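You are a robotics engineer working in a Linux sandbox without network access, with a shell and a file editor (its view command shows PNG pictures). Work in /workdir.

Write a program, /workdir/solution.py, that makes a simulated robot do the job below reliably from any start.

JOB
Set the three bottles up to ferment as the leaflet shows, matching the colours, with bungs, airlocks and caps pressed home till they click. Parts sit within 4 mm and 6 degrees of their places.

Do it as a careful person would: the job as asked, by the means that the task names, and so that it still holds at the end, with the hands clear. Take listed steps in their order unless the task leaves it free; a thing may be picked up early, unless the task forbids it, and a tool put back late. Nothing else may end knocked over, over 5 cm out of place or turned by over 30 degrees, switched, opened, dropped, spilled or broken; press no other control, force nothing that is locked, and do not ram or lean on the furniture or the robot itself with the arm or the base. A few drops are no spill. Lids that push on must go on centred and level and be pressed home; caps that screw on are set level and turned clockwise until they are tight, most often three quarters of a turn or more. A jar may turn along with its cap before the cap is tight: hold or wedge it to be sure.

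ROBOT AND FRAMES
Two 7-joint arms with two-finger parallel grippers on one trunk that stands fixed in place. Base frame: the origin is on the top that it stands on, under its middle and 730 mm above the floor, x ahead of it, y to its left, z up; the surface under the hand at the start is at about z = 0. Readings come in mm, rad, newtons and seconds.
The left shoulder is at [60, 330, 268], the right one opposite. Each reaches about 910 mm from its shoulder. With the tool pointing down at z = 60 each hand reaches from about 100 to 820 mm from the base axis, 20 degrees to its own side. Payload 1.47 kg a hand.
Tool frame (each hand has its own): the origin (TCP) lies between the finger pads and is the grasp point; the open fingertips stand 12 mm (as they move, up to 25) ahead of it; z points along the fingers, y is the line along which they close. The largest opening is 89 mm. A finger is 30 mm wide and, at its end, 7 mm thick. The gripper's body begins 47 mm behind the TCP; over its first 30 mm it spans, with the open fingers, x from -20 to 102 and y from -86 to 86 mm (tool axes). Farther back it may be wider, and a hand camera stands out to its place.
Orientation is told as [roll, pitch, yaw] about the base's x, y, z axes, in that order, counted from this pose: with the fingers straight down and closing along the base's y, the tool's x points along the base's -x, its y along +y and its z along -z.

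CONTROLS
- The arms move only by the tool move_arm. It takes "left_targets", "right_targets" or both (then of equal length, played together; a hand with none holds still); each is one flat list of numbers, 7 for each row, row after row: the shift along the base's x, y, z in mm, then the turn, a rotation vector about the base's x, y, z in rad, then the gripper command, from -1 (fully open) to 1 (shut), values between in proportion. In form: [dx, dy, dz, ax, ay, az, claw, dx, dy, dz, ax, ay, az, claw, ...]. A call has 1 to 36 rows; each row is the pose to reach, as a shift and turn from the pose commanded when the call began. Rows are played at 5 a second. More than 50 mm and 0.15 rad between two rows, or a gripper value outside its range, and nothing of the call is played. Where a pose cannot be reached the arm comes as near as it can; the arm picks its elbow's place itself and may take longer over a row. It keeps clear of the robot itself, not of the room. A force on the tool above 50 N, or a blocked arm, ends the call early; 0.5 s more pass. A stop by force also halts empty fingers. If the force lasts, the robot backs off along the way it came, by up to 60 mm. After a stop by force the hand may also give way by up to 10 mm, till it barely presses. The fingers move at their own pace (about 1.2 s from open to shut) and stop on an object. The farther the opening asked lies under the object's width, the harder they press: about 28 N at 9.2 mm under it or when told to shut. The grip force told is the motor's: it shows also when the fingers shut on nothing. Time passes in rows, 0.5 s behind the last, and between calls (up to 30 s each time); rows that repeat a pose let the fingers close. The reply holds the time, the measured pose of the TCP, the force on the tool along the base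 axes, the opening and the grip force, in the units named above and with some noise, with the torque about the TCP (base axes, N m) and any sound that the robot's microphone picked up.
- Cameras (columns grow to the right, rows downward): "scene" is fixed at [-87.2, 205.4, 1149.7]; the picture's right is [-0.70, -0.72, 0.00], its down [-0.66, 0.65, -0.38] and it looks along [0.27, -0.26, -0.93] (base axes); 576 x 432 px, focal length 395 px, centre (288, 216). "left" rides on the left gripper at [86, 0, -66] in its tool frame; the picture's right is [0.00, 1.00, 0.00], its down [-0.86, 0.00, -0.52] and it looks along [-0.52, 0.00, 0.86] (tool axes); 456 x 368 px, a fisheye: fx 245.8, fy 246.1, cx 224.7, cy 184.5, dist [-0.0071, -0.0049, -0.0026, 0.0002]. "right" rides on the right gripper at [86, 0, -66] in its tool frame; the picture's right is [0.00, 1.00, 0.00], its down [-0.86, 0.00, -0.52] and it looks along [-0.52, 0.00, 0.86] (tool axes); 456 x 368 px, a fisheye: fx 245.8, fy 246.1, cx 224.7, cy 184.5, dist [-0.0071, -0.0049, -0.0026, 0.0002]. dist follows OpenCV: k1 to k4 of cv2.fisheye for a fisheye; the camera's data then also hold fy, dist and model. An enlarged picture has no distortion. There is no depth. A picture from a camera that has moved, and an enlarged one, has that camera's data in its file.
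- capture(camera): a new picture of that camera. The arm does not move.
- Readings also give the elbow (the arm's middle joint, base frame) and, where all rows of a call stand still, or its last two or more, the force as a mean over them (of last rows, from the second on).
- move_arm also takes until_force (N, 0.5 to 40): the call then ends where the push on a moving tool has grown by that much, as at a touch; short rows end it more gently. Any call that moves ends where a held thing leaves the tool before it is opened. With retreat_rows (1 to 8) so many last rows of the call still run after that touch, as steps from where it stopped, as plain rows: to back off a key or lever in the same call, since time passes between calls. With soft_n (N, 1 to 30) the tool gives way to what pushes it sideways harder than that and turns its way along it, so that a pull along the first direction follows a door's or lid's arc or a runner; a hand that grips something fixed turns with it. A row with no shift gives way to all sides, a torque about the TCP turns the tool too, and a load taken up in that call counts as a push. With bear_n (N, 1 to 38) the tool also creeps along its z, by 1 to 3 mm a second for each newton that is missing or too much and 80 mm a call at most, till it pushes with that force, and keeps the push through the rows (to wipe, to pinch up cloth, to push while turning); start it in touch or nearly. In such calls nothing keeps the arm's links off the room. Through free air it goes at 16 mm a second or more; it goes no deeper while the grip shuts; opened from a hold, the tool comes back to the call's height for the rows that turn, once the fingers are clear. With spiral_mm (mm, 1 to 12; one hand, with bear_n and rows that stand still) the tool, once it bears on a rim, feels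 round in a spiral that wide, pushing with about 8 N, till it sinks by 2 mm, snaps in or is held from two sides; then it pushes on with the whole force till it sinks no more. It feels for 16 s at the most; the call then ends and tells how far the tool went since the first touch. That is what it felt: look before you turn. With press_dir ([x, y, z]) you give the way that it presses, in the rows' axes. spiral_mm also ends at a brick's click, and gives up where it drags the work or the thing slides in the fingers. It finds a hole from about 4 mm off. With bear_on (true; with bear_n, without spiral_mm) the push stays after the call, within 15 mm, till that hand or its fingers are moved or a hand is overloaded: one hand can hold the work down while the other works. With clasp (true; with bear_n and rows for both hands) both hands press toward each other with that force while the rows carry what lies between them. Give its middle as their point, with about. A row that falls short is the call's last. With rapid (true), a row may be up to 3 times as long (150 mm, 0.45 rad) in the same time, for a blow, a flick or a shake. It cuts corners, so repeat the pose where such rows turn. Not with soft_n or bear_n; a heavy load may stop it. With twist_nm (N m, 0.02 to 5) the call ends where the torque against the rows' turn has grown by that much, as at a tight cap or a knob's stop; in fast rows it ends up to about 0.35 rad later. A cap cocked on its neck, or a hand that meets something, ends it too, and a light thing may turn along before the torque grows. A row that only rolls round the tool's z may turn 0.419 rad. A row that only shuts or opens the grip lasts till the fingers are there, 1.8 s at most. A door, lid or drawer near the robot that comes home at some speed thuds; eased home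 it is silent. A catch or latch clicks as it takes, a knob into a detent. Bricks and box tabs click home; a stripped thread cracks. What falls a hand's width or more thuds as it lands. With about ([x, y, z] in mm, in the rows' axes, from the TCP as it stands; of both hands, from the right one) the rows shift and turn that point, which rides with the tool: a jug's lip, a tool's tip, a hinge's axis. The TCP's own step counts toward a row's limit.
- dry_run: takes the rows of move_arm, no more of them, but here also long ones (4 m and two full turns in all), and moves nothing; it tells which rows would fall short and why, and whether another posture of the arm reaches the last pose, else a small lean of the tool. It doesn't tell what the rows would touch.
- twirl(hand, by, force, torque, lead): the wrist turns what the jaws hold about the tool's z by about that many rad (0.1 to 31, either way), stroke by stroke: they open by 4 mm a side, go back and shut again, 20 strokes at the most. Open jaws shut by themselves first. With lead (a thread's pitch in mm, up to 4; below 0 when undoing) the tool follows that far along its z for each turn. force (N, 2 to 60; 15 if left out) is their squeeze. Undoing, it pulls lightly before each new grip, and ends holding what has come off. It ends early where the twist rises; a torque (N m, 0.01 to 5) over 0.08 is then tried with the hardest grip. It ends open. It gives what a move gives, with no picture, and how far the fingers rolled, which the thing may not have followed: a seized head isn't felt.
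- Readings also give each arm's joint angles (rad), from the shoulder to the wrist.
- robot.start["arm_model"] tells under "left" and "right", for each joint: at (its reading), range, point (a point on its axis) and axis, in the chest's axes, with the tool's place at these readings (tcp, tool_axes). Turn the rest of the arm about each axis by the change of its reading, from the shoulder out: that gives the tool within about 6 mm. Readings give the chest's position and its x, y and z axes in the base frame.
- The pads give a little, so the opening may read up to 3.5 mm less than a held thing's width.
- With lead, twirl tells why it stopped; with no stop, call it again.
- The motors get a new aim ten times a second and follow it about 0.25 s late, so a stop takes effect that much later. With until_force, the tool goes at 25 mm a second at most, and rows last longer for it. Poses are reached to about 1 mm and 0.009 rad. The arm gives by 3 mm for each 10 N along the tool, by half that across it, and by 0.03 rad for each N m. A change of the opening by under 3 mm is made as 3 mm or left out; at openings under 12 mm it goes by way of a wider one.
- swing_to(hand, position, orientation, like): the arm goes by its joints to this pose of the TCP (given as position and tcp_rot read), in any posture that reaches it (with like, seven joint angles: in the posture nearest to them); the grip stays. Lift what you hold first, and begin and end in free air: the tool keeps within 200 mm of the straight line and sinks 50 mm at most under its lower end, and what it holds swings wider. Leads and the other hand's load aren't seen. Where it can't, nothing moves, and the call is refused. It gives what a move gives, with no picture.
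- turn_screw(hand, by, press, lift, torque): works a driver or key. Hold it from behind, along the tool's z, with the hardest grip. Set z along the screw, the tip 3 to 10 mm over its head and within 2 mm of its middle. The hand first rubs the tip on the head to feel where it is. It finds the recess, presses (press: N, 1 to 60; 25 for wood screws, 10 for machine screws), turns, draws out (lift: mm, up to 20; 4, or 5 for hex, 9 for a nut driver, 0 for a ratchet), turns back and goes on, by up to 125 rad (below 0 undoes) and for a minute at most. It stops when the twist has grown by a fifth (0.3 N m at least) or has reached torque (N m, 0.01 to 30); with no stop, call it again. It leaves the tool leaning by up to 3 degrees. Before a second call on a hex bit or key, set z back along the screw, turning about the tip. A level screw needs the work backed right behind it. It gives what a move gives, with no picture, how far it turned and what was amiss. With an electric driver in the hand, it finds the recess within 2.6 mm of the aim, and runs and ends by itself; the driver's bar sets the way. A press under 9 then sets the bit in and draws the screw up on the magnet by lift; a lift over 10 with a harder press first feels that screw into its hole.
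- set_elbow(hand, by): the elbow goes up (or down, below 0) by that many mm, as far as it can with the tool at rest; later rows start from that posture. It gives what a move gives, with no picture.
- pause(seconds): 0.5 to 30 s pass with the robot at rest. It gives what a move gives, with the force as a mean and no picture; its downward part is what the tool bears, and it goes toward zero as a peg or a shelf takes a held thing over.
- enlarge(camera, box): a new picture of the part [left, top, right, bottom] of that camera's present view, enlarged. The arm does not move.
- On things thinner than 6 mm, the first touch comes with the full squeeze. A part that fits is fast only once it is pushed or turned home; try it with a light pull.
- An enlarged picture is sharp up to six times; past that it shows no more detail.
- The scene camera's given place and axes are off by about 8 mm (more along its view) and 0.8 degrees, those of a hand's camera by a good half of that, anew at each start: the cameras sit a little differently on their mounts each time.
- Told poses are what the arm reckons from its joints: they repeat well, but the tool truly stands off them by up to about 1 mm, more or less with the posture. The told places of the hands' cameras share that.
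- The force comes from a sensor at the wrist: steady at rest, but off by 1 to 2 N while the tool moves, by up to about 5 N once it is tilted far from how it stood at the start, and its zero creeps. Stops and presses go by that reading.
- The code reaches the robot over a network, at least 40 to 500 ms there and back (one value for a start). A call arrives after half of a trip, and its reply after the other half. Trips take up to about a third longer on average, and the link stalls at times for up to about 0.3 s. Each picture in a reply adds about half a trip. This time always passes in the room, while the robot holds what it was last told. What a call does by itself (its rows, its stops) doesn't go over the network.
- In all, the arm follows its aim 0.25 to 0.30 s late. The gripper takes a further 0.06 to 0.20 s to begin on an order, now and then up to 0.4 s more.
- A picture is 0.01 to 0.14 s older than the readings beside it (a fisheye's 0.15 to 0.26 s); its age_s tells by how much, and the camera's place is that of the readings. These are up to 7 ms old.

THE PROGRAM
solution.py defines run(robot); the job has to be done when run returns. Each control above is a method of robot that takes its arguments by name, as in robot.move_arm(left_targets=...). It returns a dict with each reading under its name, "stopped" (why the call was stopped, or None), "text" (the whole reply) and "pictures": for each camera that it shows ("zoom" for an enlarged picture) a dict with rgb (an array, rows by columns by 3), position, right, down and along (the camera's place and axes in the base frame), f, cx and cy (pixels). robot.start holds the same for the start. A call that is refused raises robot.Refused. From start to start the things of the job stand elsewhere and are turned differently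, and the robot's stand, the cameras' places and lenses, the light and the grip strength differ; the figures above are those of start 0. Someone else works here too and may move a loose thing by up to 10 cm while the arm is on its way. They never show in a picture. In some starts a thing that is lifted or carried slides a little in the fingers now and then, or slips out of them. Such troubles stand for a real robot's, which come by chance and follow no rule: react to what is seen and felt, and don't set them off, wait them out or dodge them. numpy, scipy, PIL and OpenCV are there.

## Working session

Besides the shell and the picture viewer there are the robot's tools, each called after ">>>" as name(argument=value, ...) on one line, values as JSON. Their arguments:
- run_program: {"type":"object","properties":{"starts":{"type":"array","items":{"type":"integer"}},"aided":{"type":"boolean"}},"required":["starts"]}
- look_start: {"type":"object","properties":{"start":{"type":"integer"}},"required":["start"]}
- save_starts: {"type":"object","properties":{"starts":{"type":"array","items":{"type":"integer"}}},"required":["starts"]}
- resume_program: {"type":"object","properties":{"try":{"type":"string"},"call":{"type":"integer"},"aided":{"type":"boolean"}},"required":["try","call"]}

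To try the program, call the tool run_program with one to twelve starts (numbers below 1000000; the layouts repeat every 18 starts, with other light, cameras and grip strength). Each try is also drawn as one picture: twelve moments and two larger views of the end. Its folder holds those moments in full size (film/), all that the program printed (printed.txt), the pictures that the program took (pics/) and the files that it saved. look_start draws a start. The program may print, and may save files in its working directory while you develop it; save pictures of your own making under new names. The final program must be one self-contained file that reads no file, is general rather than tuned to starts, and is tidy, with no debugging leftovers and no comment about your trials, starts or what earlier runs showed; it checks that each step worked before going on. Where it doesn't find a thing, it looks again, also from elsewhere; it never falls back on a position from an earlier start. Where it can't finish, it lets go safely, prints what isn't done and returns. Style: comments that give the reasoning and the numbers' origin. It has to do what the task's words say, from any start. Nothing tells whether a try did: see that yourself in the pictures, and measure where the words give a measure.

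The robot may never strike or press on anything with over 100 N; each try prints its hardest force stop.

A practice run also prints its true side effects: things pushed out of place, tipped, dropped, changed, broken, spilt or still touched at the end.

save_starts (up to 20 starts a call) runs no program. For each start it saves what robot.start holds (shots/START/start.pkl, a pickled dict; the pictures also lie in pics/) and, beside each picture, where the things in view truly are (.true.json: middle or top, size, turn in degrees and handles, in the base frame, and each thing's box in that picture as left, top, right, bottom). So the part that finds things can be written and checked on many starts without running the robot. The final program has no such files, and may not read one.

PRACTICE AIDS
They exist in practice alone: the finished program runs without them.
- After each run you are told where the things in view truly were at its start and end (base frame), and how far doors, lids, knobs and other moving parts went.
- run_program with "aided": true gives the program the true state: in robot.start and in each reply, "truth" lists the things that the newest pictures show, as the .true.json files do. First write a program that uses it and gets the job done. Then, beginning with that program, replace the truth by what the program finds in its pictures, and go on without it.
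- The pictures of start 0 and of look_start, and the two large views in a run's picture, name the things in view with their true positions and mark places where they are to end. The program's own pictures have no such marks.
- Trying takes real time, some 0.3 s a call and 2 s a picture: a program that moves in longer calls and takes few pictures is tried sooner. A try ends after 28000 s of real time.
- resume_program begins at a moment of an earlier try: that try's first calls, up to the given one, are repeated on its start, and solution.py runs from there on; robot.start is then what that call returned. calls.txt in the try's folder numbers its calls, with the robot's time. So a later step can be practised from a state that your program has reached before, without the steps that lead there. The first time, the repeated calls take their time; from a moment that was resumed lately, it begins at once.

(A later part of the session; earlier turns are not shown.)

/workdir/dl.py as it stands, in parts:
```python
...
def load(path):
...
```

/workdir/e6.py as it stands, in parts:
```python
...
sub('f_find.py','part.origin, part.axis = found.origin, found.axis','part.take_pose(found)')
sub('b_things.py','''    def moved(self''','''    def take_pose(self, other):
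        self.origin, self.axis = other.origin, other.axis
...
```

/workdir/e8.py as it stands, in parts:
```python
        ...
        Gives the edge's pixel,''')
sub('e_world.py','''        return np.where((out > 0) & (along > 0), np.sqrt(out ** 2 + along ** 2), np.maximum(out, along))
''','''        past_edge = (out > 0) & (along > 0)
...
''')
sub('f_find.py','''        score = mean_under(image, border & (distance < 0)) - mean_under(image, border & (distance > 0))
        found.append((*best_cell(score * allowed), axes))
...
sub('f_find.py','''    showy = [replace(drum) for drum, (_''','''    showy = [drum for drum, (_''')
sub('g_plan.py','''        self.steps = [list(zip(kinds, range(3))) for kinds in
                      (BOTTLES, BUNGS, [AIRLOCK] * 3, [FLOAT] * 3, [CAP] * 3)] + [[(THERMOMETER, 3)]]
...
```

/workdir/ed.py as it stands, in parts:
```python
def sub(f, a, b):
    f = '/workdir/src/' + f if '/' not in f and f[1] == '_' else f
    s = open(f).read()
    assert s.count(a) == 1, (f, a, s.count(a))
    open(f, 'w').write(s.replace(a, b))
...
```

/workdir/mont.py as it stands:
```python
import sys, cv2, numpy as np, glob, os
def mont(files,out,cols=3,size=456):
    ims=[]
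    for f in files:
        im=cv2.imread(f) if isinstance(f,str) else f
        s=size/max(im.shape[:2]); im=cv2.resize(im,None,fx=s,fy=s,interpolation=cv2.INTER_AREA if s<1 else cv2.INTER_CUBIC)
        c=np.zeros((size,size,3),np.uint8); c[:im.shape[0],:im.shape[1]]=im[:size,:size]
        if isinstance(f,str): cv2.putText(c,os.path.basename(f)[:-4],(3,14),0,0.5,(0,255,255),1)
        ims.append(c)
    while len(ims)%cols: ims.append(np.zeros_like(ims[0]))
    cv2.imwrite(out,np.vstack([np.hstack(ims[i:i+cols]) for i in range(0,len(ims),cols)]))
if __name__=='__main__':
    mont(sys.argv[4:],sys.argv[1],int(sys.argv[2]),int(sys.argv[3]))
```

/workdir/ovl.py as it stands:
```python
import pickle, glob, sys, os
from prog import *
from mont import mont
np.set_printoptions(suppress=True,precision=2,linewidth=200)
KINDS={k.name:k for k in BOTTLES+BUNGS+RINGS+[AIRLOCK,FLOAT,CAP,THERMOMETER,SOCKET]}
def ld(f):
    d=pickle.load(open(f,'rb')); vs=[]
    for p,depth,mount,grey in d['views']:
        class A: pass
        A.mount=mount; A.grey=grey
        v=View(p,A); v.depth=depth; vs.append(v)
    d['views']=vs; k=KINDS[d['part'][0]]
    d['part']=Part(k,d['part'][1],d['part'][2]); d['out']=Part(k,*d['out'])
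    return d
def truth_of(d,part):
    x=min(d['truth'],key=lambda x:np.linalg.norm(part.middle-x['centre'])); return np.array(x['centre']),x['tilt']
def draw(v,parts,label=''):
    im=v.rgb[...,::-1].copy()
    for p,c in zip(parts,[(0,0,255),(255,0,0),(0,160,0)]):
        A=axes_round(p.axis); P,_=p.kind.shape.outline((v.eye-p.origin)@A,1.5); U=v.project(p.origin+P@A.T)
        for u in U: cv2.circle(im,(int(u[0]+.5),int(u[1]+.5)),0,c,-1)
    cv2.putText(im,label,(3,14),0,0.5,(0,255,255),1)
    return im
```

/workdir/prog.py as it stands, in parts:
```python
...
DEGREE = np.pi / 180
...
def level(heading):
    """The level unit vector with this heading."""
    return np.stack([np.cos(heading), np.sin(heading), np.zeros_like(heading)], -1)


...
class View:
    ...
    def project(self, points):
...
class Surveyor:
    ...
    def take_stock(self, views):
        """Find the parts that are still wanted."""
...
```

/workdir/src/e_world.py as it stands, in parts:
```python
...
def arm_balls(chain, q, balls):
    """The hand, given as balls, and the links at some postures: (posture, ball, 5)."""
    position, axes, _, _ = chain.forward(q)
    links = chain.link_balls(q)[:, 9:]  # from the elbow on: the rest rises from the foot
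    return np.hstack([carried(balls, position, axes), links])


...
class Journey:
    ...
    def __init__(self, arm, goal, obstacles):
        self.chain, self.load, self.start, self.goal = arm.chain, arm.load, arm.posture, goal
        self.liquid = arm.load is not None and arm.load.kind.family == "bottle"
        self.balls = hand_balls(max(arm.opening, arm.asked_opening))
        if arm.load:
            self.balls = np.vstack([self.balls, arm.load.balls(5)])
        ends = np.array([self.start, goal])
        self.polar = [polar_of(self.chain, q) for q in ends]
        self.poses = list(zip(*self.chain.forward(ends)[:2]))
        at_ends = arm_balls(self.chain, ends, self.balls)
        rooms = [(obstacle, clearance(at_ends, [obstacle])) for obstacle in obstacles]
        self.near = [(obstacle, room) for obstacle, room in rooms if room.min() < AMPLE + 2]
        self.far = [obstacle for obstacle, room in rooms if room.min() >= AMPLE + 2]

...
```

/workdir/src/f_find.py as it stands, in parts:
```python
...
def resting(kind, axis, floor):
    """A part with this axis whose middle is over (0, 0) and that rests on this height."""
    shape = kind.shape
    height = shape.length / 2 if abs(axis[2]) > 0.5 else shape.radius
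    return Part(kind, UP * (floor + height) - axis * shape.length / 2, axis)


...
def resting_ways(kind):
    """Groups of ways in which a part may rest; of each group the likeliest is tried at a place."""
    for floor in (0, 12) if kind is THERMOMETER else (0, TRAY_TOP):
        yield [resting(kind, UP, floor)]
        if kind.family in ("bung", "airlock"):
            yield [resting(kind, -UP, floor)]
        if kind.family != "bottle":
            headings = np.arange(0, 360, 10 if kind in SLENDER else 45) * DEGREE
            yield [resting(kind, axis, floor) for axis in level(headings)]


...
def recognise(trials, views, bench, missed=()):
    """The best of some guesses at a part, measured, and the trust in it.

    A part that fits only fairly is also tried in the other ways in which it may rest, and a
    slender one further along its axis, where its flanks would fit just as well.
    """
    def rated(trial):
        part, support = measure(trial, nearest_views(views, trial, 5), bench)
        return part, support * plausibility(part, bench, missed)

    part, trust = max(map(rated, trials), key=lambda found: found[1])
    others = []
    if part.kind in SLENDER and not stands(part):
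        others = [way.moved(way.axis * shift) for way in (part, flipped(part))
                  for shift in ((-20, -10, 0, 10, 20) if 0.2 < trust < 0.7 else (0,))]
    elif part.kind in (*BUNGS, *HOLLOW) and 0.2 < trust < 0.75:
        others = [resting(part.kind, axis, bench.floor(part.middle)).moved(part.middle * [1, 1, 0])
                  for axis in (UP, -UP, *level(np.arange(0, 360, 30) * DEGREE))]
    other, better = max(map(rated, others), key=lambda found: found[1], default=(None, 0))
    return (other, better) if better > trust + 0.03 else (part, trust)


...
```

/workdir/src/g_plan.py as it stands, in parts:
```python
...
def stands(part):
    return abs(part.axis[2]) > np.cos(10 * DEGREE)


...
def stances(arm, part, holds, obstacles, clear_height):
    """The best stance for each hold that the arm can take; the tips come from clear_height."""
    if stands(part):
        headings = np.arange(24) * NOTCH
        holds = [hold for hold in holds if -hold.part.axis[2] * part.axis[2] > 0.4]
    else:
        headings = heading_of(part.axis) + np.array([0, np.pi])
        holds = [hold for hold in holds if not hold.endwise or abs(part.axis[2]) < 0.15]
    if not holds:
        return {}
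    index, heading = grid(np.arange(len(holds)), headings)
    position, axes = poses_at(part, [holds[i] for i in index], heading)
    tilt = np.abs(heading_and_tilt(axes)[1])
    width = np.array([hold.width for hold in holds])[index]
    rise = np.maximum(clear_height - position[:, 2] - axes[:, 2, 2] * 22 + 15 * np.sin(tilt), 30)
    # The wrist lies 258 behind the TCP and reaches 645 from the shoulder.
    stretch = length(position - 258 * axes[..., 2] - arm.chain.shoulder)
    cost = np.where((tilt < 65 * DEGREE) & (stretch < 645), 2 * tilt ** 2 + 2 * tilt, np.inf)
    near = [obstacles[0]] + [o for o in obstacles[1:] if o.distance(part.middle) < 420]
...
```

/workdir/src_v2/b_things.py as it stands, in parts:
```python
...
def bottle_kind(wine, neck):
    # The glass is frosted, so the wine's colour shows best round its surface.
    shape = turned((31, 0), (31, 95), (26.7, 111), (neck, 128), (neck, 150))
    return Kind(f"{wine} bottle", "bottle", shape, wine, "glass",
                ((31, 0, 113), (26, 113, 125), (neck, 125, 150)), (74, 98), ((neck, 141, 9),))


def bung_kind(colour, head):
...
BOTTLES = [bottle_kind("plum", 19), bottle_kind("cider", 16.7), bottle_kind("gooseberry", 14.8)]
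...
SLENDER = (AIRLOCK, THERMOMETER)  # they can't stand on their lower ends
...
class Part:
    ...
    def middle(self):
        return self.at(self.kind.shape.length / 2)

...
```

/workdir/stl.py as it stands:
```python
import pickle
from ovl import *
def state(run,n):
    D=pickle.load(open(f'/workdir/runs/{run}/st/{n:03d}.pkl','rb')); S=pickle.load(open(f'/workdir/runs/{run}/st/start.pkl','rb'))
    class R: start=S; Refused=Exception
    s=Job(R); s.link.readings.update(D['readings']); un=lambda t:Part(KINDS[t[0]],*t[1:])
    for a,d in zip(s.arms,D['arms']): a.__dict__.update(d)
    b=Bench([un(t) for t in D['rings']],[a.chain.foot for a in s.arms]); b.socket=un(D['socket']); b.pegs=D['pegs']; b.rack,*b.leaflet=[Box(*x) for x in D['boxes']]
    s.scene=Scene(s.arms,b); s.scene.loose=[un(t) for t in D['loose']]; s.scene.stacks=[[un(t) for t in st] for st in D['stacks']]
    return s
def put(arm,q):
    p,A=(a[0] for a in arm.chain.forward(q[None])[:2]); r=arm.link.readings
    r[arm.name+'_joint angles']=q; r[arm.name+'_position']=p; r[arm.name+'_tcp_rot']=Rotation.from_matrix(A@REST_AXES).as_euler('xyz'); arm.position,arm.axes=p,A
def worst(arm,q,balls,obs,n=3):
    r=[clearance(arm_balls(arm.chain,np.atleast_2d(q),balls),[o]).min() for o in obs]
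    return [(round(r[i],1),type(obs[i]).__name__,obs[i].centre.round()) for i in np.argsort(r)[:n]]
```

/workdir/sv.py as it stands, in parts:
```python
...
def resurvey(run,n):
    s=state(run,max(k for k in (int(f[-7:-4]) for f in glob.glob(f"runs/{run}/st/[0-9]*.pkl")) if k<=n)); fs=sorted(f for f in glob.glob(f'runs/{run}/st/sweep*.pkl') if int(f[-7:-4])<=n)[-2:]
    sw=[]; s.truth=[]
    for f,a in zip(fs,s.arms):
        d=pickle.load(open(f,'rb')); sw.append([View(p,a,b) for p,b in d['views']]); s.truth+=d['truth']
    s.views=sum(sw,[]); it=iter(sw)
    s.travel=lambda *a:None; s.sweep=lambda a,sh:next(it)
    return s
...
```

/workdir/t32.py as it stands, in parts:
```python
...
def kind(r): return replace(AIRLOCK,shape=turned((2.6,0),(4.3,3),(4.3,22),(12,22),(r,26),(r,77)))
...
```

>>> run_program(starts=[331,332,336,337,338], aided=true)

```text
start 331: the program ran to its end; ended at 1179 s after 743 calls; force stops 0; side effects: none; picture: runs/028_start331/film.png
truly, at the start (base frame, mm): plum wine bottle middle [566.0, 128.0, 75.0], turned 35.0 degrees; airlock float middle [171.0, -273.0, 24.0], turned -42.0 degrees; cider bottle middle [166.0, 127.0, 75.0], turned 178.0 degrees; airlock float middle [294.0, 150.0, 24.0], turned 178.0 degrees; gooseberry wine bottle middle [596.0, 259.0, 75.0], turned -58.0 degrees; airlock float middle [284.0, -351.0, 24.0], turned 70.0 degrees; thermometer middle [364.0, -447.0, 84.0], turned -90.0 degrees; purple bung middle [268.0, 350.0, 15.0], turned -166.0 degrees; airlock middle [206.0, -354.0, 31.0], turned 34.0 degrees; dust cap middle [494.0, -114.0, 8.0], turned 3.0 degrees; yellow bung middle [154.0, -83.0, 15.0], turned 87.0 degrees; airlock middle [500.0, -35.0, 16.0], turned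 -57.0 degrees; dust cap middle [477.0, -299.0, 8.0], turned 13.0 degrees; green bung middle [575.0, 12.0, 15.0], turned 151.0 degrees; airlock middle [402.0, -99.0, 57.0], turned 136.0 degrees; dust cap middle [197.0, -361.0, 8.0], turned 35.0 degrees
truly, at the end (base frame, mm): plum wine bottle middle [390.0, 105.0, 93.0], turned 35.0 degrees; airlock float middle [389.0, 105.0, 213.0], turned 3.0 degrees; cider bottle middle [391.0, 0.0, 93.0], turned 178.0 degrees; airlock float middle [391.0, 1.0, 213.0], turned -13.0 degrees; gooseberry wine bottle middle [389.0, -106.0, 93.0], turned -103.0 degrees; airlock float middle [391.0, -105.0, 213.0], turned 66.0 degrees; thermometer middle [391.0, -170.0, 90.0], turned -120.0 degrees; purple bung middle [390.0, 105.0, 169.0], turned -166.0 degrees; airlock middle [389.0, -106.0, 201.0], turned 154.0 degrees; dust cap middle [390.0, 105.0, 238.0], turned 3.0 degrees; yellow bung middle [391.0, 0.0, 169.0], turned 57.0 degrees; airlock middle [390.0, 105.0, 201.0], turned 94.0 degrees; dust cap middle [389.0, -106.0, 238.0], turned 73.0 degrees; green bung middle [389.0, -106.0, 169.0], turned 56.0 degrees; airlock middle [391.0, 0.0, 201.0], turned 151.0 degrees; dust cap middle [391.0, 0.0, 238.0], turned 65.0 degrees
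taking the airlock aside
taking the plum bottle to the purple ring
taking the gooseberry bottle to the green ring
taking the cider bottle to the yellow ring
taking the yellow bung to the yellow ring
taking the green bung to the green ring
the green bung is not where it was
taking the purple bung to the purple ring
taking the green bung aside
taking the green bung to the green ring
taking the airlock to the yellow ring
taking the airlock to the green ring
the right arm fell short of a pose
taking the airlock to the purple ring
taking the airlock aside
taking the airlock to the green ring
taking the float to the yellow ring
taking the float to the green ring
taking the float to the purple ring
taking the cap to the green ring
taking the cap to the purple ring
no cap is to be seen
taking the cap to the yellow ring
taking the thermometer to the socket
done

start 332: the program ran to its end; ended at 1150 s after 827 calls; force stops 0; side effects: none; picture: runs/028_start332/film.png
truly, at the start (base frame, mm): plum wine bottle middle [175.0, 197.0, 75.0], turned -166.0 degrees; airlock float middle [460.0, -99.0, 24.0], turned 135.0 degrees; cider bottle middle [197.0, 294.0, 75.0], turned 151.0 degrees; airlock float middle [303.0, -140.0, 24.0], turned -44.0 degrees; gooseberry wine bottle middle [408.0, 256.0, 75.0], turned -150.0 degrees; airlock float middle [106.0, -36.0, 24.0], turned 150.0 degrees; thermometer middle [426.0, -480.0, 84.0], turned -93.0 degrees; purple bung middle [586.0, 30.0, 15.0], turned -54.0 degrees; airlock middle [249.0, -300.0, 16.0], turned -49.0 degrees; dust cap middle [269.0, -6.0, 8.0], turned 173.0 degrees; yellow bung middle [502.0, 20.0, 15.0], turned -26.0 degrees; airlock middle [439.0, -190.0, 33.0], turned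 121.0 degrees; dust cap middle [395.0, -549.0, 8.0], turned -17.0 degrees; green bung middle [145.0, -171.0, 15.0], turned 89.0 degrees; airlock middle [363.0, -279.0, 16.0], turned -77.0 degrees; dust cap middle [182.0, -442.0, 8.0], turned -8.0 degrees
truly, at the end (base frame, mm): plum wine bottle middle [390.0, 55.0, 93.0], turned 149.0 degrees; airlock float middle [460.0, -99.0, 24.0], turned 135.0 degrees; cider bottle middle [390.0, -50.0, 93.0], turned -179.0 degrees; airlock float middle [303.0, -140.0, 24.0], turned -44.0 degrees; gooseberry wine bottle middle [372.0, 355.0, 31.0], turned -161.0 degrees; airlock float middle [106.0, -36.0, 24.0], turned 150.0 degrees; thermometer middle [426.0, -480.0, 84.0], turned -93.0 degrees; purple bung middle [586.0, 30.0, 15.0], turned -54.0 degrees; airlock middle [249.0, -300.0, 16.0], turned -49.0 degrees; dust cap middle [269.0, -6.0, 8.0], turned 173.0 degrees; yellow bung middle [502.0, 20.0, 15.0], turned -26.0 degrees; airlock middle [293.0, -421.0, 16.0], turned 17.0 degrees; dust cap middle [395.0, -549.0, 8.0], turned -17.0 degrees; green bung middle [145.0, -171.0, 15.0], turned 89.0 degrees; airlock middle [363.0, -279.0, 16.0], turned -77.0 degrees; dust cap middle [182.0, -442.0, 8.0], turned -8.0 degrees
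taking the airlock aside
taking the gooseberry bottle to the green ring
stopped in row 5 (left hand): the held thing left the tool
taking the gooseberry bottle to the green ring
the gooseberry bottle is not where it was
taking the gooseberry bottle to the green ring
the gooseberry bottle is not where it was
taking the plum bottle to the purple ring
taking the cider bottle to the yellow ring
no gooseberry bottle is to be seen
taking the gooseberry bottle to the green ring
the gooseberry bottle is not where it was
taking the gooseberry bottle to the green ring
the gooseberry bottle is not where it was
no gooseberry bottle is to be seen
taking the gooseberry bottle to the green ring
the gooseberry bottle is not where it was
taking the gooseberry bottle to the green ring
the gooseberry bottle is not where it was
no gooseberry bottle is to be seen
taking the gooseberry bottle to the green ring
the gooseberry bottle is not where it was
no gooseberry bottle is to be seen
taking the gooseberry bottle to the green ring
the gooseberry bottle is not where it was
not done: taking the gooseberry bottle to the green ring; taking the purple bung to the purple ring; taking the yellow bung to the yellow ring; taking the green bung to the green ring; taking the airlock to the purple ring; taking the airlock to the yellow ring; taking the airlock to the green ring; taking the float to the purple ring; taking the float to the yellow ring; taking the float to the green ring; taking the cap to the purple ring; taking the cap to the yellow ring; taking the cap to the green ring; taking the thermometer to the socket

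start 336: the program ran to its end; ended at 1236 s after 793 calls; force stops 0; side effects: none; picture: runs/028_start336/film.png
truly, at the start (base frame, mm): plum wine bottle middle [543.0, 201.0, 75.0], turned -22.0 degrees; airlock float middle [465.0, 119.0, 24.0], turned -124.0 degrees; cider bottle middle [502.0, 488.0, 75.0], turned -92.0 degrees; airlock float middle [108.0, -60.0, 24.0], turned -124.0 degrees; gooseberry wine bottle middle [241.0, 385.0, 75.0], turned -43.0 degrees; airlock float middle [212.0, 230.0, 24.0], turned 79.0 degrees; thermometer middle [334.0, -216.0, 84.0], turned -86.0 degrees; purple bung middle [352.0, 504.0, 15.0], turned 158.0 degrees; airlock middle [488.0, 54.0, 16.0], turned 41.0 degrees; dust cap middle [149.0, -173.0, 8.0], turned -15.0 degrees; yellow bung middle [307.0, 183.0, 15.0], turned -65.0 degrees; airlock middle [471.0, -89.0, 16.0], turned 120.0 degrees; dust cap middle [165.0, 84.0, 8.0], turned -141.0 degrees; green bung middle [288.0, 116.0, 15.0], turned 58.0 degrees; airlock middle [500.0, -34.0, 16.0], turned 173.0 degrees; dust cap middle [478.0, -284.0, 8.0], turned 129.0 degrees
truly, at the end (base frame, mm): plum wine bottle middle [391.0, 305.0, 93.0], turned -7.0 degrees; airlock float middle [391.0, 307.0, 213.0], turned -141.0 degrees; cider bottle middle [389.0, 200.0, 93.0], turned -93.0 degrees; airlock float middle [390.0, 200.0, 213.0], turned -64.0 degrees; gooseberry wine bottle middle [390.0, 95.0, 93.0], turned -57.0 degrees; airlock float middle [389.0, 95.0, 213.0], turned 92.0 degrees; thermometer middle [390.0, 30.0, 90.0], turned 169.0 degrees; purple bung middle [391.0, 305.0, 169.0], turned 173.0 degrees; airlock middle [389.0, 200.0, 201.0], turned 45.0 degrees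; dust cap middle [389.0, 200.0, 238.0], turned -30.0 degrees; yellow bung middle [389.0, 200.0, 169.0], turned 26.0 degrees; airlock middle [391.0, 305.0, 201.0], turned -150.0 degrees; dust cap middle [391.0, 305.0, 238.0], turned -66.0 degrees; green bung middle [390.0, 95.0, 169.0], turned 1.0 degrees; airlock middle [390.0, 95.0, 201.0], turned -21.0 degrees; dust cap middle [390.0, 95.0, 238.0], turned -141.0 degrees
taking the cider bottle to the yellow ring
taking the plum bottle to the purple ring
taking the gooseberry bottle to the green ring
taking the purple bung to the purple ring
taking the green bung to the green ring
taking the yellow bung to the yellow ring
the yellow bung has shifted in the fingers
taking the yellow bung to the yellow ring
the yellow bung has shifted in the fingers
taking the yellow bung to the yellow ring
taking the airlock to the green ring
taking the airlock to the purple ring
the airlock is not where it was
taking the airlock to the purple ring
taking the airlock aside
the airlock lies otherwise than it seemed
taking the airlock to the yellow ring
the airlock lies otherwise than it seemed
taking the airlock aside
the airlock lies otherwise than it seemed
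taking the airlock to the yellow ring
the airlock lies otherwise than it seemed
taking the airlock aside
taking the airlock to the yellow ring
taking the float to the yellow ring
taking the float to the purple ring
taking the float to the green ring
taking the cap to the green ring
taking the cap to the purple ring
taking the cap to the yellow ring
taking the thermometer to the socket
done

start 337: the program ran to its end; ended at 982 s after 650 calls; force stops 0; side effects: none; picture: runs/028_start337/film.png
truly, at the start (base frame, mm): plum wine bottle middle [484.0, 178.0, 75.0], turned -113.0 degrees; airlock float middle [310.0, -218.0, 24.0], turned 64.0 degrees; cider bottle middle [419.0, 400.0, 75.0], turned -80.0 degrees; airlock float middle [503.0, 91.0, 24.0], turned -103.0 degrees; gooseberry wine bottle middle [508.0, 479.0, 75.0], turned 175.0 degrees; airlock float middle [222.0, 172.0, 24.0], turned -108.0 degrees; thermometer middle [449.0, -431.0, 84.0], turned -71.0 degrees; purple bung middle [286.0, 44.0, 15.0], turned -123.0 degrees; airlock middle [474.0, -112.0, 16.0], turned -7.0 degrees; dust cap middle [476.0, -176.0, 8.0], turned -9.0 degrees; yellow bung middle [289.0, 304.0, 15.0], turned 67.0 degrees; airlock middle [206.0, 86.0, 16.0], turned 87.0 degrees; dust cap middle [177.0, 23.0, 8.0], turned 41.0 degrees; green bung middle [215.0, 311.0, 15.0], turned -134.0 degrees; airlock middle [283.0, -316.0, 16.0], turned -87.0 degrees; dust cap middle [225.0, -228.0, 8.0], turned -52.0 degrees
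truly, at the end (base frame, mm): plum wine bottle middle [391.0, 105.0, 93.0], turned -128.0 degrees; airlock float middle [392.0, 105.0, 213.0], turned 52.0 degrees; cider bottle middle [390.0, 0.0, 93.0], turned -75.0 degrees; airlock float middle [391.0, -1.0, 213.0], turned -147.0 degrees; gooseberry wine bottle middle [391.0, -105.0, 93.0], turned 162.0 degrees; airlock float middle [392.0, -107.0, 213.0], turned -105.0 degrees; thermometer middle [391.0, -169.0, 90.0], turned 169.0 degrees; purple bung middle [391.0, 105.0, 169.0], turned 147.0 degrees; airlock middle [391.0, -105.0, 201.0], turned 136.0 degrees; dust cap middle [390.0, 0.0, 238.0], turned -100.0 degrees; yellow bung middle [390.0, 0.0, 169.0], turned 52.0 degrees; airlock middle [390.0, 0.0, 201.0], turned 11.0 degrees; dust cap middle [391.0, -105.0, 238.0], turned 41.0 degrees; green bung middle [391.0, -105.0, 169.0], turned -180.0 degrees; airlock middle [391.0, 105.0, 201.0], turned 97.0 degrees; dust cap middle [391.0, 105.0, 238.0], turned -22.0 degrees
taking the cider bottle to the yellow ring
taking the plum bottle to the purple ring
taking the gooseberry bottle to the green ring
taking the purple bung to the purple ring
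taking the yellow bung to the yellow ring
taking the green bung to the green ring
taking the airlock to the green ring
taking the airlock to the yellow ring
taking the airlock aside
taking the airlock to the purple ring
the airlock has shifted in the fingers
taking the airlock to the purple ring
taking the float to the purple ring
taking the float to the green ring
taking the float to the yellow ring
taking the cap to the green ring
taking the cap to the purple ring
taking the cap to the yellow ring
taking the thermometer to the socket
done

start 338: the program ran to its end; ended at 911 s after 617 calls; force stops 0; side effects: none; picture: runs/028_start338/film.png
truly, at the start (base frame, mm): plum wine bottle middle [411.0, 467.0, 75.0], turned 20.0 degrees; airlock float middle [139.0, -100.0, 24.0], turned -6.0 degrees; cider bottle middle [191.0, 318.0, 75.0], turned -64.0 degrees; airlock float middle [489.0, -7.0, 24.0], turned 48.0 degrees; gooseberry wine bottle middle [532.0, 167.0, 75.0], turned -36.0 degrees; airlock float middle [478.0, -52.0, 24.0], turned 17.0 degrees; thermometer middle [358.0, -424.0, 84.0], turned -87.0 degrees; purple bung middle [365.0, 323.0, 15.0], turned -113.0 degrees; airlock middle [293.0, -343.0, 16.0], turned 158.0 degrees; dust cap middle [450.0, -260.0, 8.0], turned -79.0 degrees; yellow bung middle [107.0, -55.0, 15.0], turned 177.0 degrees; airlock middle [254.0, -218.0, 16.0], turned -111.0 degrees; dust cap middle [186.0, -331.0, 8.0], turned 173.0 degrees; green bung middle [312.0, 222.0, 15.0], turned 83.0 degrees; airlock middle [308.0, -104.0, 19.0], turned -91.0 degrees; dust cap middle [475.0, -335.0, 8.0], turned 66.0 degrees
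truly, at the end (base frame, mm): plum wine bottle middle [390.0, 105.0, 93.0], turned 19.0 degrees; airlock float middle [139.0, -100.0, 24.0], turned -6.0 degrees; cider bottle middle [213.0, 415.0, 31.0], turned -12.0 degrees; airlock float middle [489.0, -7.0, 24.0], turned 48.0 degrees; gooseberry wine bottle middle [390.0, -105.0, 93.0], turned -37.0 degrees; airlock float middle [478.0, -52.0, 24.0], turned 17.0 degrees; thermometer middle [358.0, -424.0, 84.0], turned -87.0 degrees; purple bung middle [365.0, 323.0, 15.0], turned -113.0 degrees; airlock middle [293.0, -343.0, 16.0], turned 158.0 degrees; dust cap middle [450.0, -260.0, 8.0], turned -79.0 degrees; yellow bung middle [107.0, -55.0, 15.0], turned 177.0 degrees; airlock middle [254.0, -218.0, 16.0], turned -111.0 degrees; dust cap middle [186.0, -331.0, 8.0], turned 173.0 degrees; green bung middle [312.0, 222.0, 15.0], turned 83.0 degrees; airlock middle [308.0, -104.0, 19.0], turned -91.0 degrees; dust cap middle [475.0, -335.0, 8.0], turned 66.0 degrees
taking the plum bottle to the purple ring
taking the gooseberry bottle to the green ring
taking the cider bottle to the yellow ring
stopped in row 5 (left hand): the held thing left the tool
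no cider bottle is to be seen
no cider bottle is to be seen
no cider bottle is to be seen
no cider bottle is to be seen
taking the cider bottle to the yellow ring
the cider bottle is not where it was
no cider bottle is to be seen
taking the cider bottle to the yellow ring
the cider bottle is not where it was
no cider bottle is to be seen
no cider bottle is to be seen
not done: taking the cider bottle to the yellow ring; taking the purple bung to the purple ring; taking the yellow bung to the yellow ring; taking the green bung to the green ring; taking the airlock to the purple ring; taking the airlock to the yellow ring; taking the airlock to the green ring; taking the float to the purple ring; taking the float to the yellow ring; taking the float to the green ring; taking the cap to the purple ring; taking the cap to the yellow ring; taking the cap to the green ring; taking the thermometer to the socket
```

```bash
cd /workdir; for r in 332 338; do grep -B9 -A3 "MISHAP in fetch.*left the tool" runs/028_start$r/log.txt | grep -v "FIT\|HOLLOW" | cut -c1-260; grep "next_move.*bottle" runs/028_start$r/log.txt | cut -c1-190 | head -3; done; ls runs/028_start338/ runs/028_start338/st runs/028_start338/film; grep -h "left the tool" runs/02*/log.txt | grep -v MISHAP | cut -c1-100
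```

```text
[133] L move [  0.   -0.3 -31.9] rot 0.0 uf=None t=179.1 at [408.5 256.1 189.3] w=38.0 g=0.1 F=[-0.3, 0.0, 0.0]  
[135] L move [ -0.2  -0.2 -31.7] rot 0.0 uf=6 t=181.2 at [408.  255.1 157.8] w=38.0 g=0.0 F=[-0.1, -0.2, -0.1]  
[136] L move [0. 0. 0.] rot 0.0 uf=None t=182.4 at [408.  255.3 157.7] w=30.0 g=26.7 F=[-0.4, 0.4, -0.1]  
[137] L move [ 0.   0.  63.5] rot 0.0 uf=None t=183.8 at [407.7 255.8 221.3] w=20.0 g=0.0 F=[0.0, -0.1, -0.2] STOP stopped in row 5 (left hand): the held thing left the tool; the commanded pose is now the measured one 
[138] MISHAP in fetch stopped in row 5 (left hand): the held thing left the tool
[139] L move [0. 0. 0.] rot 0.0 uf=None t=186.7 at [407.7 255.9 221.5] w=88.8 g=0.0 F=[-0.1, -0.2, -0.1]  
[140] R move [0. 0. 0.] rot 0.0 uf=None t=188.6 at [ 265.  -473.2  479.5] w=88.5 g=0.1 F=[0.0, 0.2, -0.2]  
[140] == recover 3s None
[126] == next_move 1s left gooseberry bottle [408.2 256.   76.2] -> 2 [ 389.3 -154.2   93. ] cost 1.9 head/tilt [array([0., 0.]), array([0., 0.])] contact 141 hc 0.0
[187] == next_move 2s left gooseberry bottle [385.5 318.9  74.9] -> 2 [ 389.3 -154.2   93. ] cost 1.9 head/tilt [array([0., 0.]), array([0., 0.])] contact 141 hc 0.0
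[242] == next_move 2s left gooseberry bottle [380.3 327.3  75. ] -> 2 [ 389.3 -154.2   93. ] cost 3.2 head/tilt [array([ 60., -15.]), array([ 30., -15.])] contact 141 hc 0.0
[154] L move [0. 0. 0.] rot 0.0 uf=None t=200.8 at [194.5 318.4 224.3] w=42.4 g=0.0 F=[-0.3, -0.4, 0.4]  
[156] L move [  1.   -0.3 -35.5] rot 0.0 uf=None t=202.3 at [195.2 318.2 189.2] w=42.4 g=0.0 F=[-0.1, -0.3, 0.2]  
[158] L move [ -0.   0. -32.] rot 0.0 uf=6 t=204.5 at [195.4 317.7 157.2] w=42.4 g=0.1 F=[-0.4, -0.4, 0.3]  
[159] L move [0. 0. 0.] rot 0.0 uf=None t=205.8 at [195.3 317.8 157. ] w=34.0 g=27.8 F=[-0.5, 0.5, 0.3]  
[160] L move [ 0.   0.  67.5] rot 0.0 uf=None t=207.1 at [194.9 317.7 225.1] w=23.6 g=0.0 F=[-0.3, -0.4, 0.2] STOP stopped in row 5 (left hand): the held thing left the tool; the commanded pose is now the measured one 
[161] MISHAP in fetch stopped in row 5 (left hand): the held thing left the tool
[162] L move [0. 0. 0.] rot 0.0 uf=None t=209.9 at [195.  317.7 225. ] w=88.8 g=0.0 F=[-0.2, -0.3, 0.2]  
[162] == recover 1s None
[163] L swing to [289.7 156.4 292.4] t=211.4 at [289.3 156.3 292.4] w=88.8 g=0.1 F=[-0.3, -0.2, -0.1]  
[108] == next_move 4s left plum bottle [411.7 467.3  75.7] -> 0 [390.5 103.8  93. ] cost 1.8 head/tilt [array([0., 0.]), array([0., 0.])] contact 141 hc 0.0
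[131] == next_move 0s left gooseberry bottle [532.7 166.   75.9] -> 2 [ 390.4 -104.7   93. ] cost 1.6 head/tilt [array([0., 0.]), array([0., 0.])] contact 141 hc 0.0
[151] == next_move 0s left cider bottle [190.4 318.3  75.6] -> 1 [390.2  -1.3  93. ] cost 4.5 head/tilt [array([  0., -15.]), array([ 15., -15.])] contact 141 hc 0.0
runs/028_start338/:
calls.txt
film
film.png
log.txt
ov
pics
printed.txt
solution.py
st

runs/028_start338/film:
00_0s.png
01_23s.png
02_56s.png
03_79s.png
04_104s.png
05_180s.png
06_228s.png
07_356s.png
08_459s.png
09_591s.png
10_841s.png
11_911s.png

runs/028_start338/st:
108.pkl
131.pkl
151.pkl
209.pkl
258.pkl
307.pkl
357.pkl
406.pkl
461.pkl
511.pkl
566.pkl
615.pkl
start.pkl
sweep188.pkl
sweep209.pkl
sweep238.pkl
sweep258.pkl
sweep287.pkl
sweep307.pkl
sweep336.pkl
sweep357.pkl
sweep386.pkl
sweep406.pkl
sweep441.pkl
sweep461.pkl
sweep490.pkl
sweep511.pkl
sweep546.pkl
sweep566.pkl
sweep595.pkl
sweep615.pkl
[122] R move [  0.2  -0.4 -98.5] rot 0.0 uf=None t=164.1 at [170.4  29.2  60.4] w=66.7 g=0.1 F=[-0.5
[187] L move [ 0.   0.  63.9] rot 0.0 uf=None t=263.7 at [430.3 366.2 219.9] w=28.5 g=0.0 F=[-0.6, -
[181] R move [ 0.   0.  63.2] rot 0.0 uf=None t=283.5 at [165.6 127.3 220.3] w=24.3 g=0.0 F=[0.1, -0
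[278] L swing to [564.6 125.8 159. ] t=415.8 at [556.7 108.4 152.1] w=20.7 g=0.1 F=[-0.1, 0.8, 0.7] 
[193] L swing to [421.6 376.3 298.5] t=235.0 at [357.5 499.5 315.7] w=20.4 g=0.0 F=[3.6, -7.2, -2.0]
[331] R move [ -0.3  -0.  -39.3] rot 0.0 uf=4 t=490.2 at [217.6  80.9  68.9] w=19.9 g=0.0 F=[0.1, 0.
[533] R move [ 0.   0.  97.8] rot 0.0 uf=None t=862.2 at [230.6 -54.1 126.1] w=22.9 g=0.1 F=[0.0, 0.
[803] L swing to [550.7 326.5 121.9] t=1276.7 at [551.5 325.7 121.9] w=12.0 g=0.0 F=[0.1, 1.1, -0.1]
[322] R move [ 0.   0.  92.1] rot 0.0 uf=None t=482.4 at [ 429.7 -140.4  126.4] w=22.8 g=0.0 F=[0.7,
[137] L move [ 0.   0.  63.5] rot 0.0 uf=None t=183.8 at [407.7 255.8 221.3] w=20.0 g=0.0 F=[0.0, -0
[160] L move [ 0.   0.  67.5] rot 0.0 uf=None t=207.1 at [194.9 317.7 225.1] w=23.6 g=0.0 F=[-0.3, -
```

View /workdir/runs/028_start338/film.png

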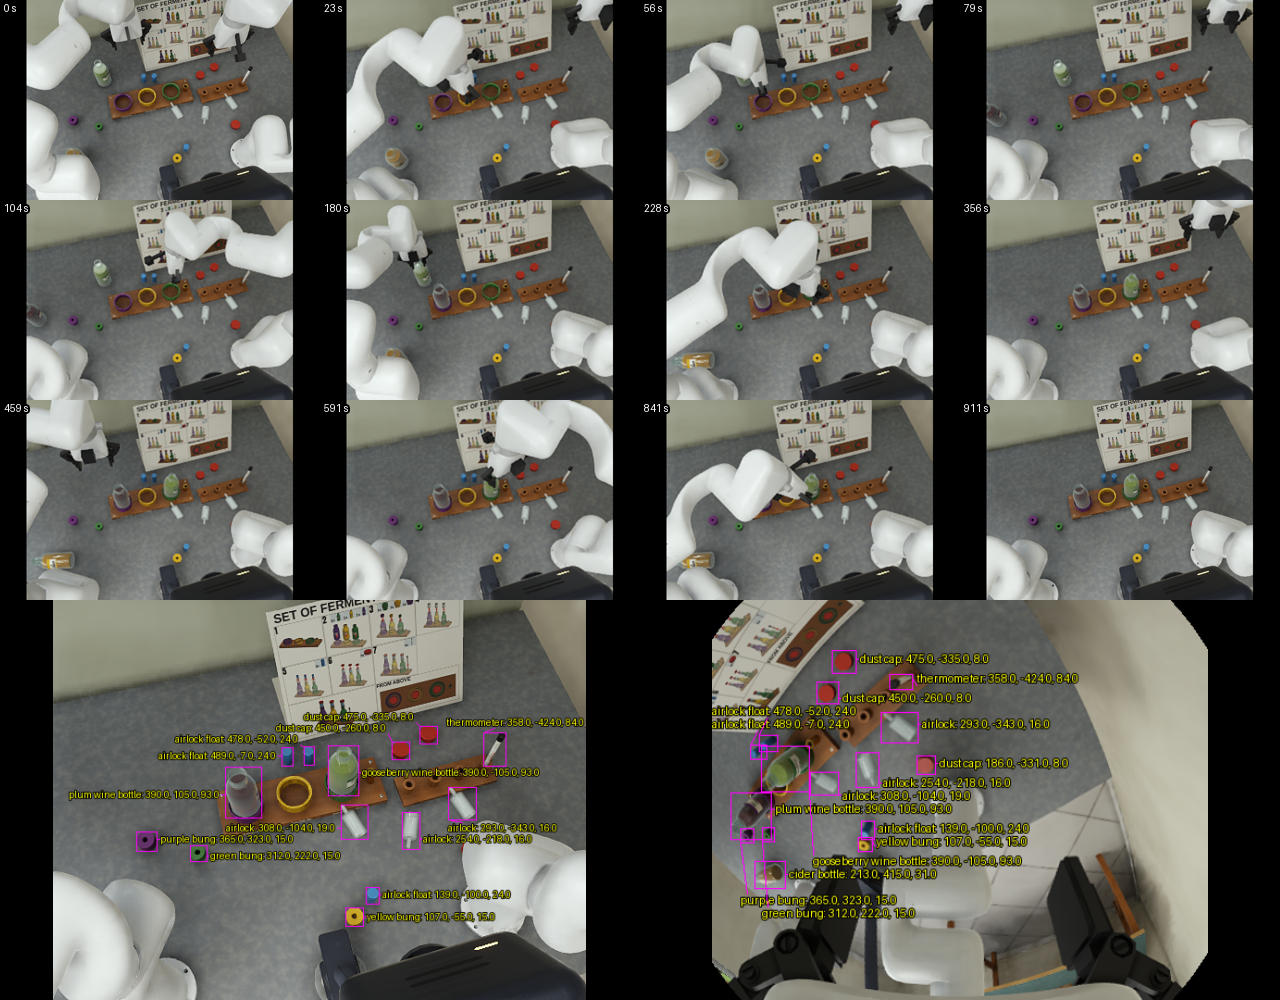

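```bash
cd /workdir; cat sv.py | cut -c1-220; ls runs/028_start332/st | tr '\n' ' '; cat > t35.py <<'E'
from ovl import *
import sv
ims=[]
for run,call,P in (('028_start338',209,(213,415,31)),('028_start332',187,(372,355,31))):
    j=sv.resurvey(run,call); P=np.array(P,float)
    vs=sorted(j.views,key=lambda v:np.linalg.norm(v.project(P[None])[0]-v.centre))[:4]
    for v in vs:
        u=v.project(P[None])[0].astype(int); im=np.pad(v.rgb[...,::-1],((80,80),(80,80),(0,0)))[u[1]:u[1]+160,u[0]:u[0]+160]; ims.append(np.ascontiguousarray(im))
    print([x for x in j.truth if 'bottle' in x['name']])
mont(ims,'v.png',4,320)
E
OMP_NUM_THREADS=1 python3 t35.py | cut -c1-600
```

```text
# offline re-survey: sv.py run call(of the survey's end)
from stl import *
import time
NAME={'airlock':'airlock','float':'airlock float','cap':'dust cap','plum bottle':'plum wine bottle','gooseberry bottle':'gooseberry wine bottle'}
def resurvey(run,n):
    s=state(run,max(k for k in (int(f[-7:-4]) for f in glob.glob(f"runs/{run}/st/[0-9]*.pkl")) if k<=n)); fs=sorted(f for f in glob.glob(f'runs/{run}/st/sweep*.pkl') if int(f[-7:-4])<=n)[-2:]
    sw=[]; s.truth=[]
    for f,a in zip(fs,s.arms):
        d=pickle.load(open(f,'rb')); sw.append([View(p,a,b) for p,b in d['views']]); s.truth+=d['truth']
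    s.views=sum(sw,[]); it=iter(sw)
    s.travel=lambda *a:None; s.sweep=lambda a,sh:next(it)
    return s
if __name__=='__main__':
    import prog
    s=resurvey(sys.argv[1],int(sys.argv[2])); m=prog.measure
    def mm(part,views,bench,*a):
        r=m(part,views,bench,*a)
        if len(sys.argv)>3 and sys.argv[3] in part.kind.name: print('   ',part.kind.name,part.middle,part.axis,'->',r[0].middle,r[0].axis,round(r[1],2),plausibility(r[0],bench))
        return r
    prog.measure=mm
    t=time.time(); s.survey(0); print('%.0fs'%(time.time()-t))
    for p in s.scene.loose: print(p.kind.name,p.middle.round(),round(np.degrees(angle_between(p.axis,UP))),round(m(p,nearest_views(s.views,p,5),s.scene.bench)[1],2))
108.pkl 126.pkl 187.pkl 242.pkl 298.pkl 322.pkl 345.pkl 392.pkl 447.pkl 503.pkl 553.pkl 608.pkl 664.pkl 714.pkl 769.pkl 818.pkl start.pkl sweep166.pkl sweep187.pkl sweep222.pkl sweep242.pkl sweep278.pkl sweep298.pkl sweep371.pkl sweep392.pkl sweep427.pkl sweep447.pkl sweep483.pkl sweep503.pkl sweep532.pkl sweep553.pkl sweep588.pkl sweep608.pkl sweep644.pkl sweep664.pkl sweep693.pkl sweep714.pkl sweep749.pkl sweep769.pkl sweep798.pkl sweep818.pkl [{'name': 'plum wine bottle', 'centre': [390.0, 105.0, 93.0], 'size': [62.0, 62.0, 150.0], 'yaw': 19.0, 'tilt': 0, 'foot_top_z': [18.0, 168.0]}, {'name': 'cider bottle', 'centre': [213.0, 415.0, 31.0], 'size': [62.0, 62.0, 150.0], 'yaw': -12.0, 'tilt': 90, 'foot_top_z': [-12.0, 74.0]}, {'name': 'gooseberry wine bottle', 'centre': [390.0, -105.0, 93.0], 'size': [62.0, 62.0, 150.0], 'yaw': -37.0, 'tilt': 0, 'foot_top_z': [18.0, 168.0]}, {'name': 'plum wine bottle', 'centre': [390.0, 105.0, 93.0], 'size': [62.0, 62.0, 150.0], 'yaw': 19.0, 'tilt': 0, 'foot_top_z': [18.0, 168.0]}, {'name': 'cider b
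[{'name': 'plum wine bottle', 'centre': [175.0, 197.0, 75.0], 'size': [62.0, 62.0, 150.0], 'yaw': -166.0, 'tilt': 0, 'foot_top_z': [0.0, 150.0]}, {'name': 'cider bottle', 'centre': [197.0, 294.0, 75.0], 'size': [62.0, 62.0, 150.0], 'yaw': 151.0, 'tilt': 0, 'foot_top_z': [0.0, 150.0]}, {'name': 'gooseberry wine bottle', 'centre': [372.0, 355.0, 31.0], 'size': [62.0, 62.0, 150.0], 'yaw': -161.0, 'tilt': 90, 'foot_top_z': [-5.0, 67.0]}, {'name': 'plum wine bottle', 'centre': [175.0, 197.0, 75.0], 'size': [62.0, 62.0, 150.0], 'yaw': -166.0, 'tilt': 0, 'foot_top_z': [0.0, 150.0]}, {'name': 'cider b
```

View /workdir/v.png

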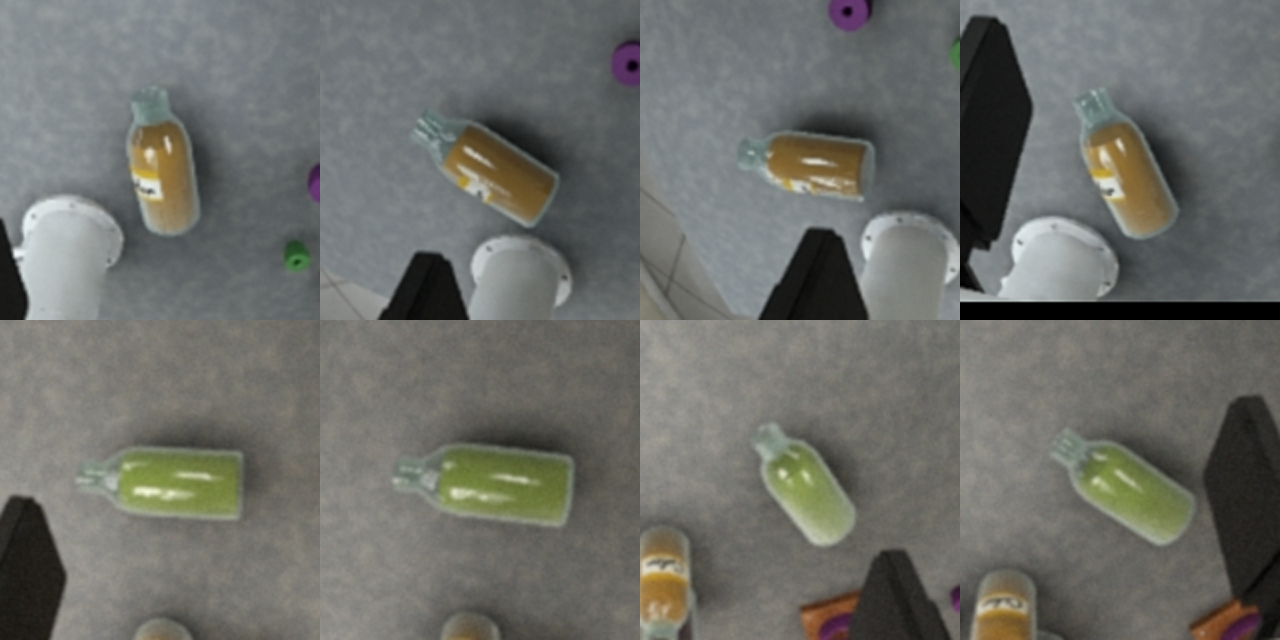

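```bash
cd /workdir; cat > e10.py <<'E'
from ed import *
sub('b_things.py','''    # The glass is frosted, so the wine's colour shows best round its surface.
''','''    # The glass is frosted, so the wine's colour shows best round its surface. A bottle is
    # taken by its neck; one that has fallen over, round its centre of mass.
''')
sub('b_things.py','''(74, 98), ((neck, 141, 9),))
''','''(74, 98),
                ((neck, 141, 9), (31, 62, 11), (31, 72, 9), (31, 52, 9)))
''')
sub('e_world.py','''        self.liquid = arm.load is not None and arm.load.kind.family == "bottle"
''','')
sub('e_world.py','''        at_ends = arm_balls(self.chain, ends, self.balls)
''','''        # An open bottle is kept upright, unless it is just being stood up.
        self.liquid = (arm.load is not None and arm.load.kind in BOTTLES
                       and all((axes @ arm.load.axis)[2] > 0.9 for _, axes in self.poses))
        at_ends = arm_balls(self.chain, ends, self.balls)
''')
sub('f_find.py','''        if kind.family != "bottle":
            headings = np.arange(0, 360, 10 if kind in SLENDER else 45) * DEGREE
            yield [resting(kind, axis, floor) for axis in level(headings)]
''','''        headings = np.arange(0, 360, 10 if kind in SLENDER else 20 if kind in BOTTLES else 45)
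        yield [resting(kind, axis, floor) for axis in level(headings * DEGREE)]
''')
sub('f_find.py','''    slender one further along its axis, where its flanks would fit just as well.''','''    long one further along its axis, where its flanks would fit just as well.''')
sub('f_find.py','''    if part.kind in SLENDER and not stands(part):
        others = [way''','''    if part.kind in (*SLENDER, *BOTTLES) and not stands(part):
        others = [way''')
sub('g_plan.py','''        holds = [hold for hold in holds if not hold.endwise or abs(part.axis[2]) < 0.15]
''','''        holds = [hold for hold in holds if not hold.endwise or abs(part.axis[2]) < 0.15]
        if part.kind in BOTTLES:  # held level by its neck, it would swing down
            holds = [hold for hold in holds if hold.width > 60]
''')
E
python3 e10.py; python3 build.py tail_dev.py; cat t26.py | cut -c1-250; cat stl.py | cut -c1-200 | head -30
cat > t36.py <<'E'
from ovl import *
import sv, prog, time
for a in sys.argv[1:]:
    run,call=a.split(':'); j=sv.resurvey(run,int(call)); t=time.time()
    r=prog.recognise
    def rr(trials,*k):
        p,s=r(trials,*k)
        if p.kind in BOTTLES: print('   ',p.kind.name,p.middle.round(),p.axis,round(s,2))
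        return p,s
    prog.recognise=rr; j.take_stock(j.views); prog.recognise=r
    print(a,'%.0fs'%(time.time()-t),[(p.kind.name,p.middle.round(1),p.axis) for p in j.scene.loose if p.kind in BOTTLES])
E
OMP_NUM_THREADS=1 python3 t36.py 028_start338:209 028_start338:258 028_start332:187 028_start332:392 | cut -c1-300
```

```text
from t8 import *
from stl import state
run,n=sys.argv[1].split(':')
for kind in (CAP,FLOAT):
  for spot in ([250,250],[520,60],[200,-100],[300,-250],[480,420]):
    j=state(run,int(n)); t=time.time(); S=j.scene
    p=next(p for p in S.loose if p.kind is kind); q=resting(kind,-UP,0).moved(np.array([*spot,0.]))
    if any(length((o.middle-q.middle)[:2])<45 for o in S.loose if o is not p): continue
    p.take_pose(q); out=[]
    for k in range(4):
        S.memo={}; t=time.time()
        if stands(p) and p.axis[2]>0: break
        m=S.move_aside(p,S.stack_for(p))
        if not m: out.append('NONE'); break
        out.append(f"{m.arm.name[0]} {m.cost:.0f} {m.target.middle.round()} ax {m.target.axis.round(1)} tilts {[round(float(np.degrees(heading_and_tilt(st.pose_at(x)[1])[1]))) for x,st in ((p,m.pick),(m.target,m.place))]} {time.time()-t:.0f}s"); p.ta
    print(kind.name,spot,*out,flush=True)
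import pickle
from ovl import *
def state(run,n):
    D=pickle.load(open(f'/workdir/runs/{run}/st/{n:03d}.pkl','rb')); S=pickle.load(open(f'/workdir/runs/{run}/st/start.pkl','rb'))
    class R: start=S; Refused=Exception
    s=Job(R); s.link.readings.update(D['readings']); un=lambda t:Part(KINDS[t[0]],*t[1:])
    for a,d in zip(s.arms,D['arms']): a.__dict__.update(d)
    b=Bench([un(t) for t in D['rings']],[a.chain.foot for a in s.arms]); b.socket=un(D['socket']); b.pegs=D['pegs']; b.rack,*b.leaflet=[Box(*x) for x in D['boxes']]
    s.scene=Scene(s.arms,b); s.scene.loose=[un(t) for t in D['loose']]; s.scene.stacks=[[un(t) for t in st] for st in D['stacks']]
    return s
def put(arm,q):
    p,A=(a[0] for a in arm.chain.forward(q[None])[:2]); r=arm.link.readings
    r[arm.name+'_joint angles']=q; r[arm.name+'_position']=p; r[arm.name+'_tcp_rot']=Rotation.from_matrix(A@REST_AXES).as_euler('xyz'); arm.position,arm.axes=p,A
def worst(arm,q,balls,obs,n=3):
    r=[clearance(arm_balls(arm.chain,np.atleast_2d(q),balls),[o]).min() for o in obs]
    return [(round(r[i],1),type(obs[i]).__name__,obs[i].centre.round()) for i in np.argsort(r)[:n]]
    cider bottle [213. 416.  31.] [0.2  0.98 0.  ] 0.57
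028_start338:209 24s [('cider bottle', array([213.2, 416.4,  30.6]), array([0.2 , 0.98, 0.  ]))]
    cider bottle [213. 416.  31.] [0.21 0.98 0.  ] 0.61
028_start338:258 21s [('cider bottle', array([213.3, 416.3,  30.6]), array([0.21, 0.98, 0.  ]))]
    plum bottle [175. 200.  75.] [0. 0. 1.] 0.48
    plum bottle [135. 194.  31.] [-0.46 -0.89 -0.  ] 0.09
    plum bottle [158. 231.  31.] [-0.25  0.97 -0.  ] 0.23
    plum bottle [135. 195.  31.] [-0.42 -0.91 -0.  ] 0.09
    plum bottle [146. 228.  31.] [-0.5   0.87 -0.  ] 0.15
    plum bottle [155. 243.  31.] [-0.26  0.96  0.  ] 0.22
    cider bottle [196. 296.  75.] [-0. -0.  1.] 0.6
    gooseberry bottle [372. 357.  32.] [-0.32  0.95  0.  ] 0.57
028_start332:187 24s [('plum bottle', array([174.6, 200. ,  75.2]), array([0., 0., 1.])), ('cider bottle', array([195.5, 295.9,  75.4]), array([-0., -0.,  1.])), ('gooseberry bottle', array([371.8, 356.6,  32. ]), array([-0.32,  0.95,  0.  ]))]
    gooseberry bottle [372. 357.  32.] [-0.32  0.95  0.  ] 0.61
028_start332:392 20s [('gooseberry bottle', array([371.5, 356.7,  32. ]), array([-0.32,  0.95,  0.  ]))]
```

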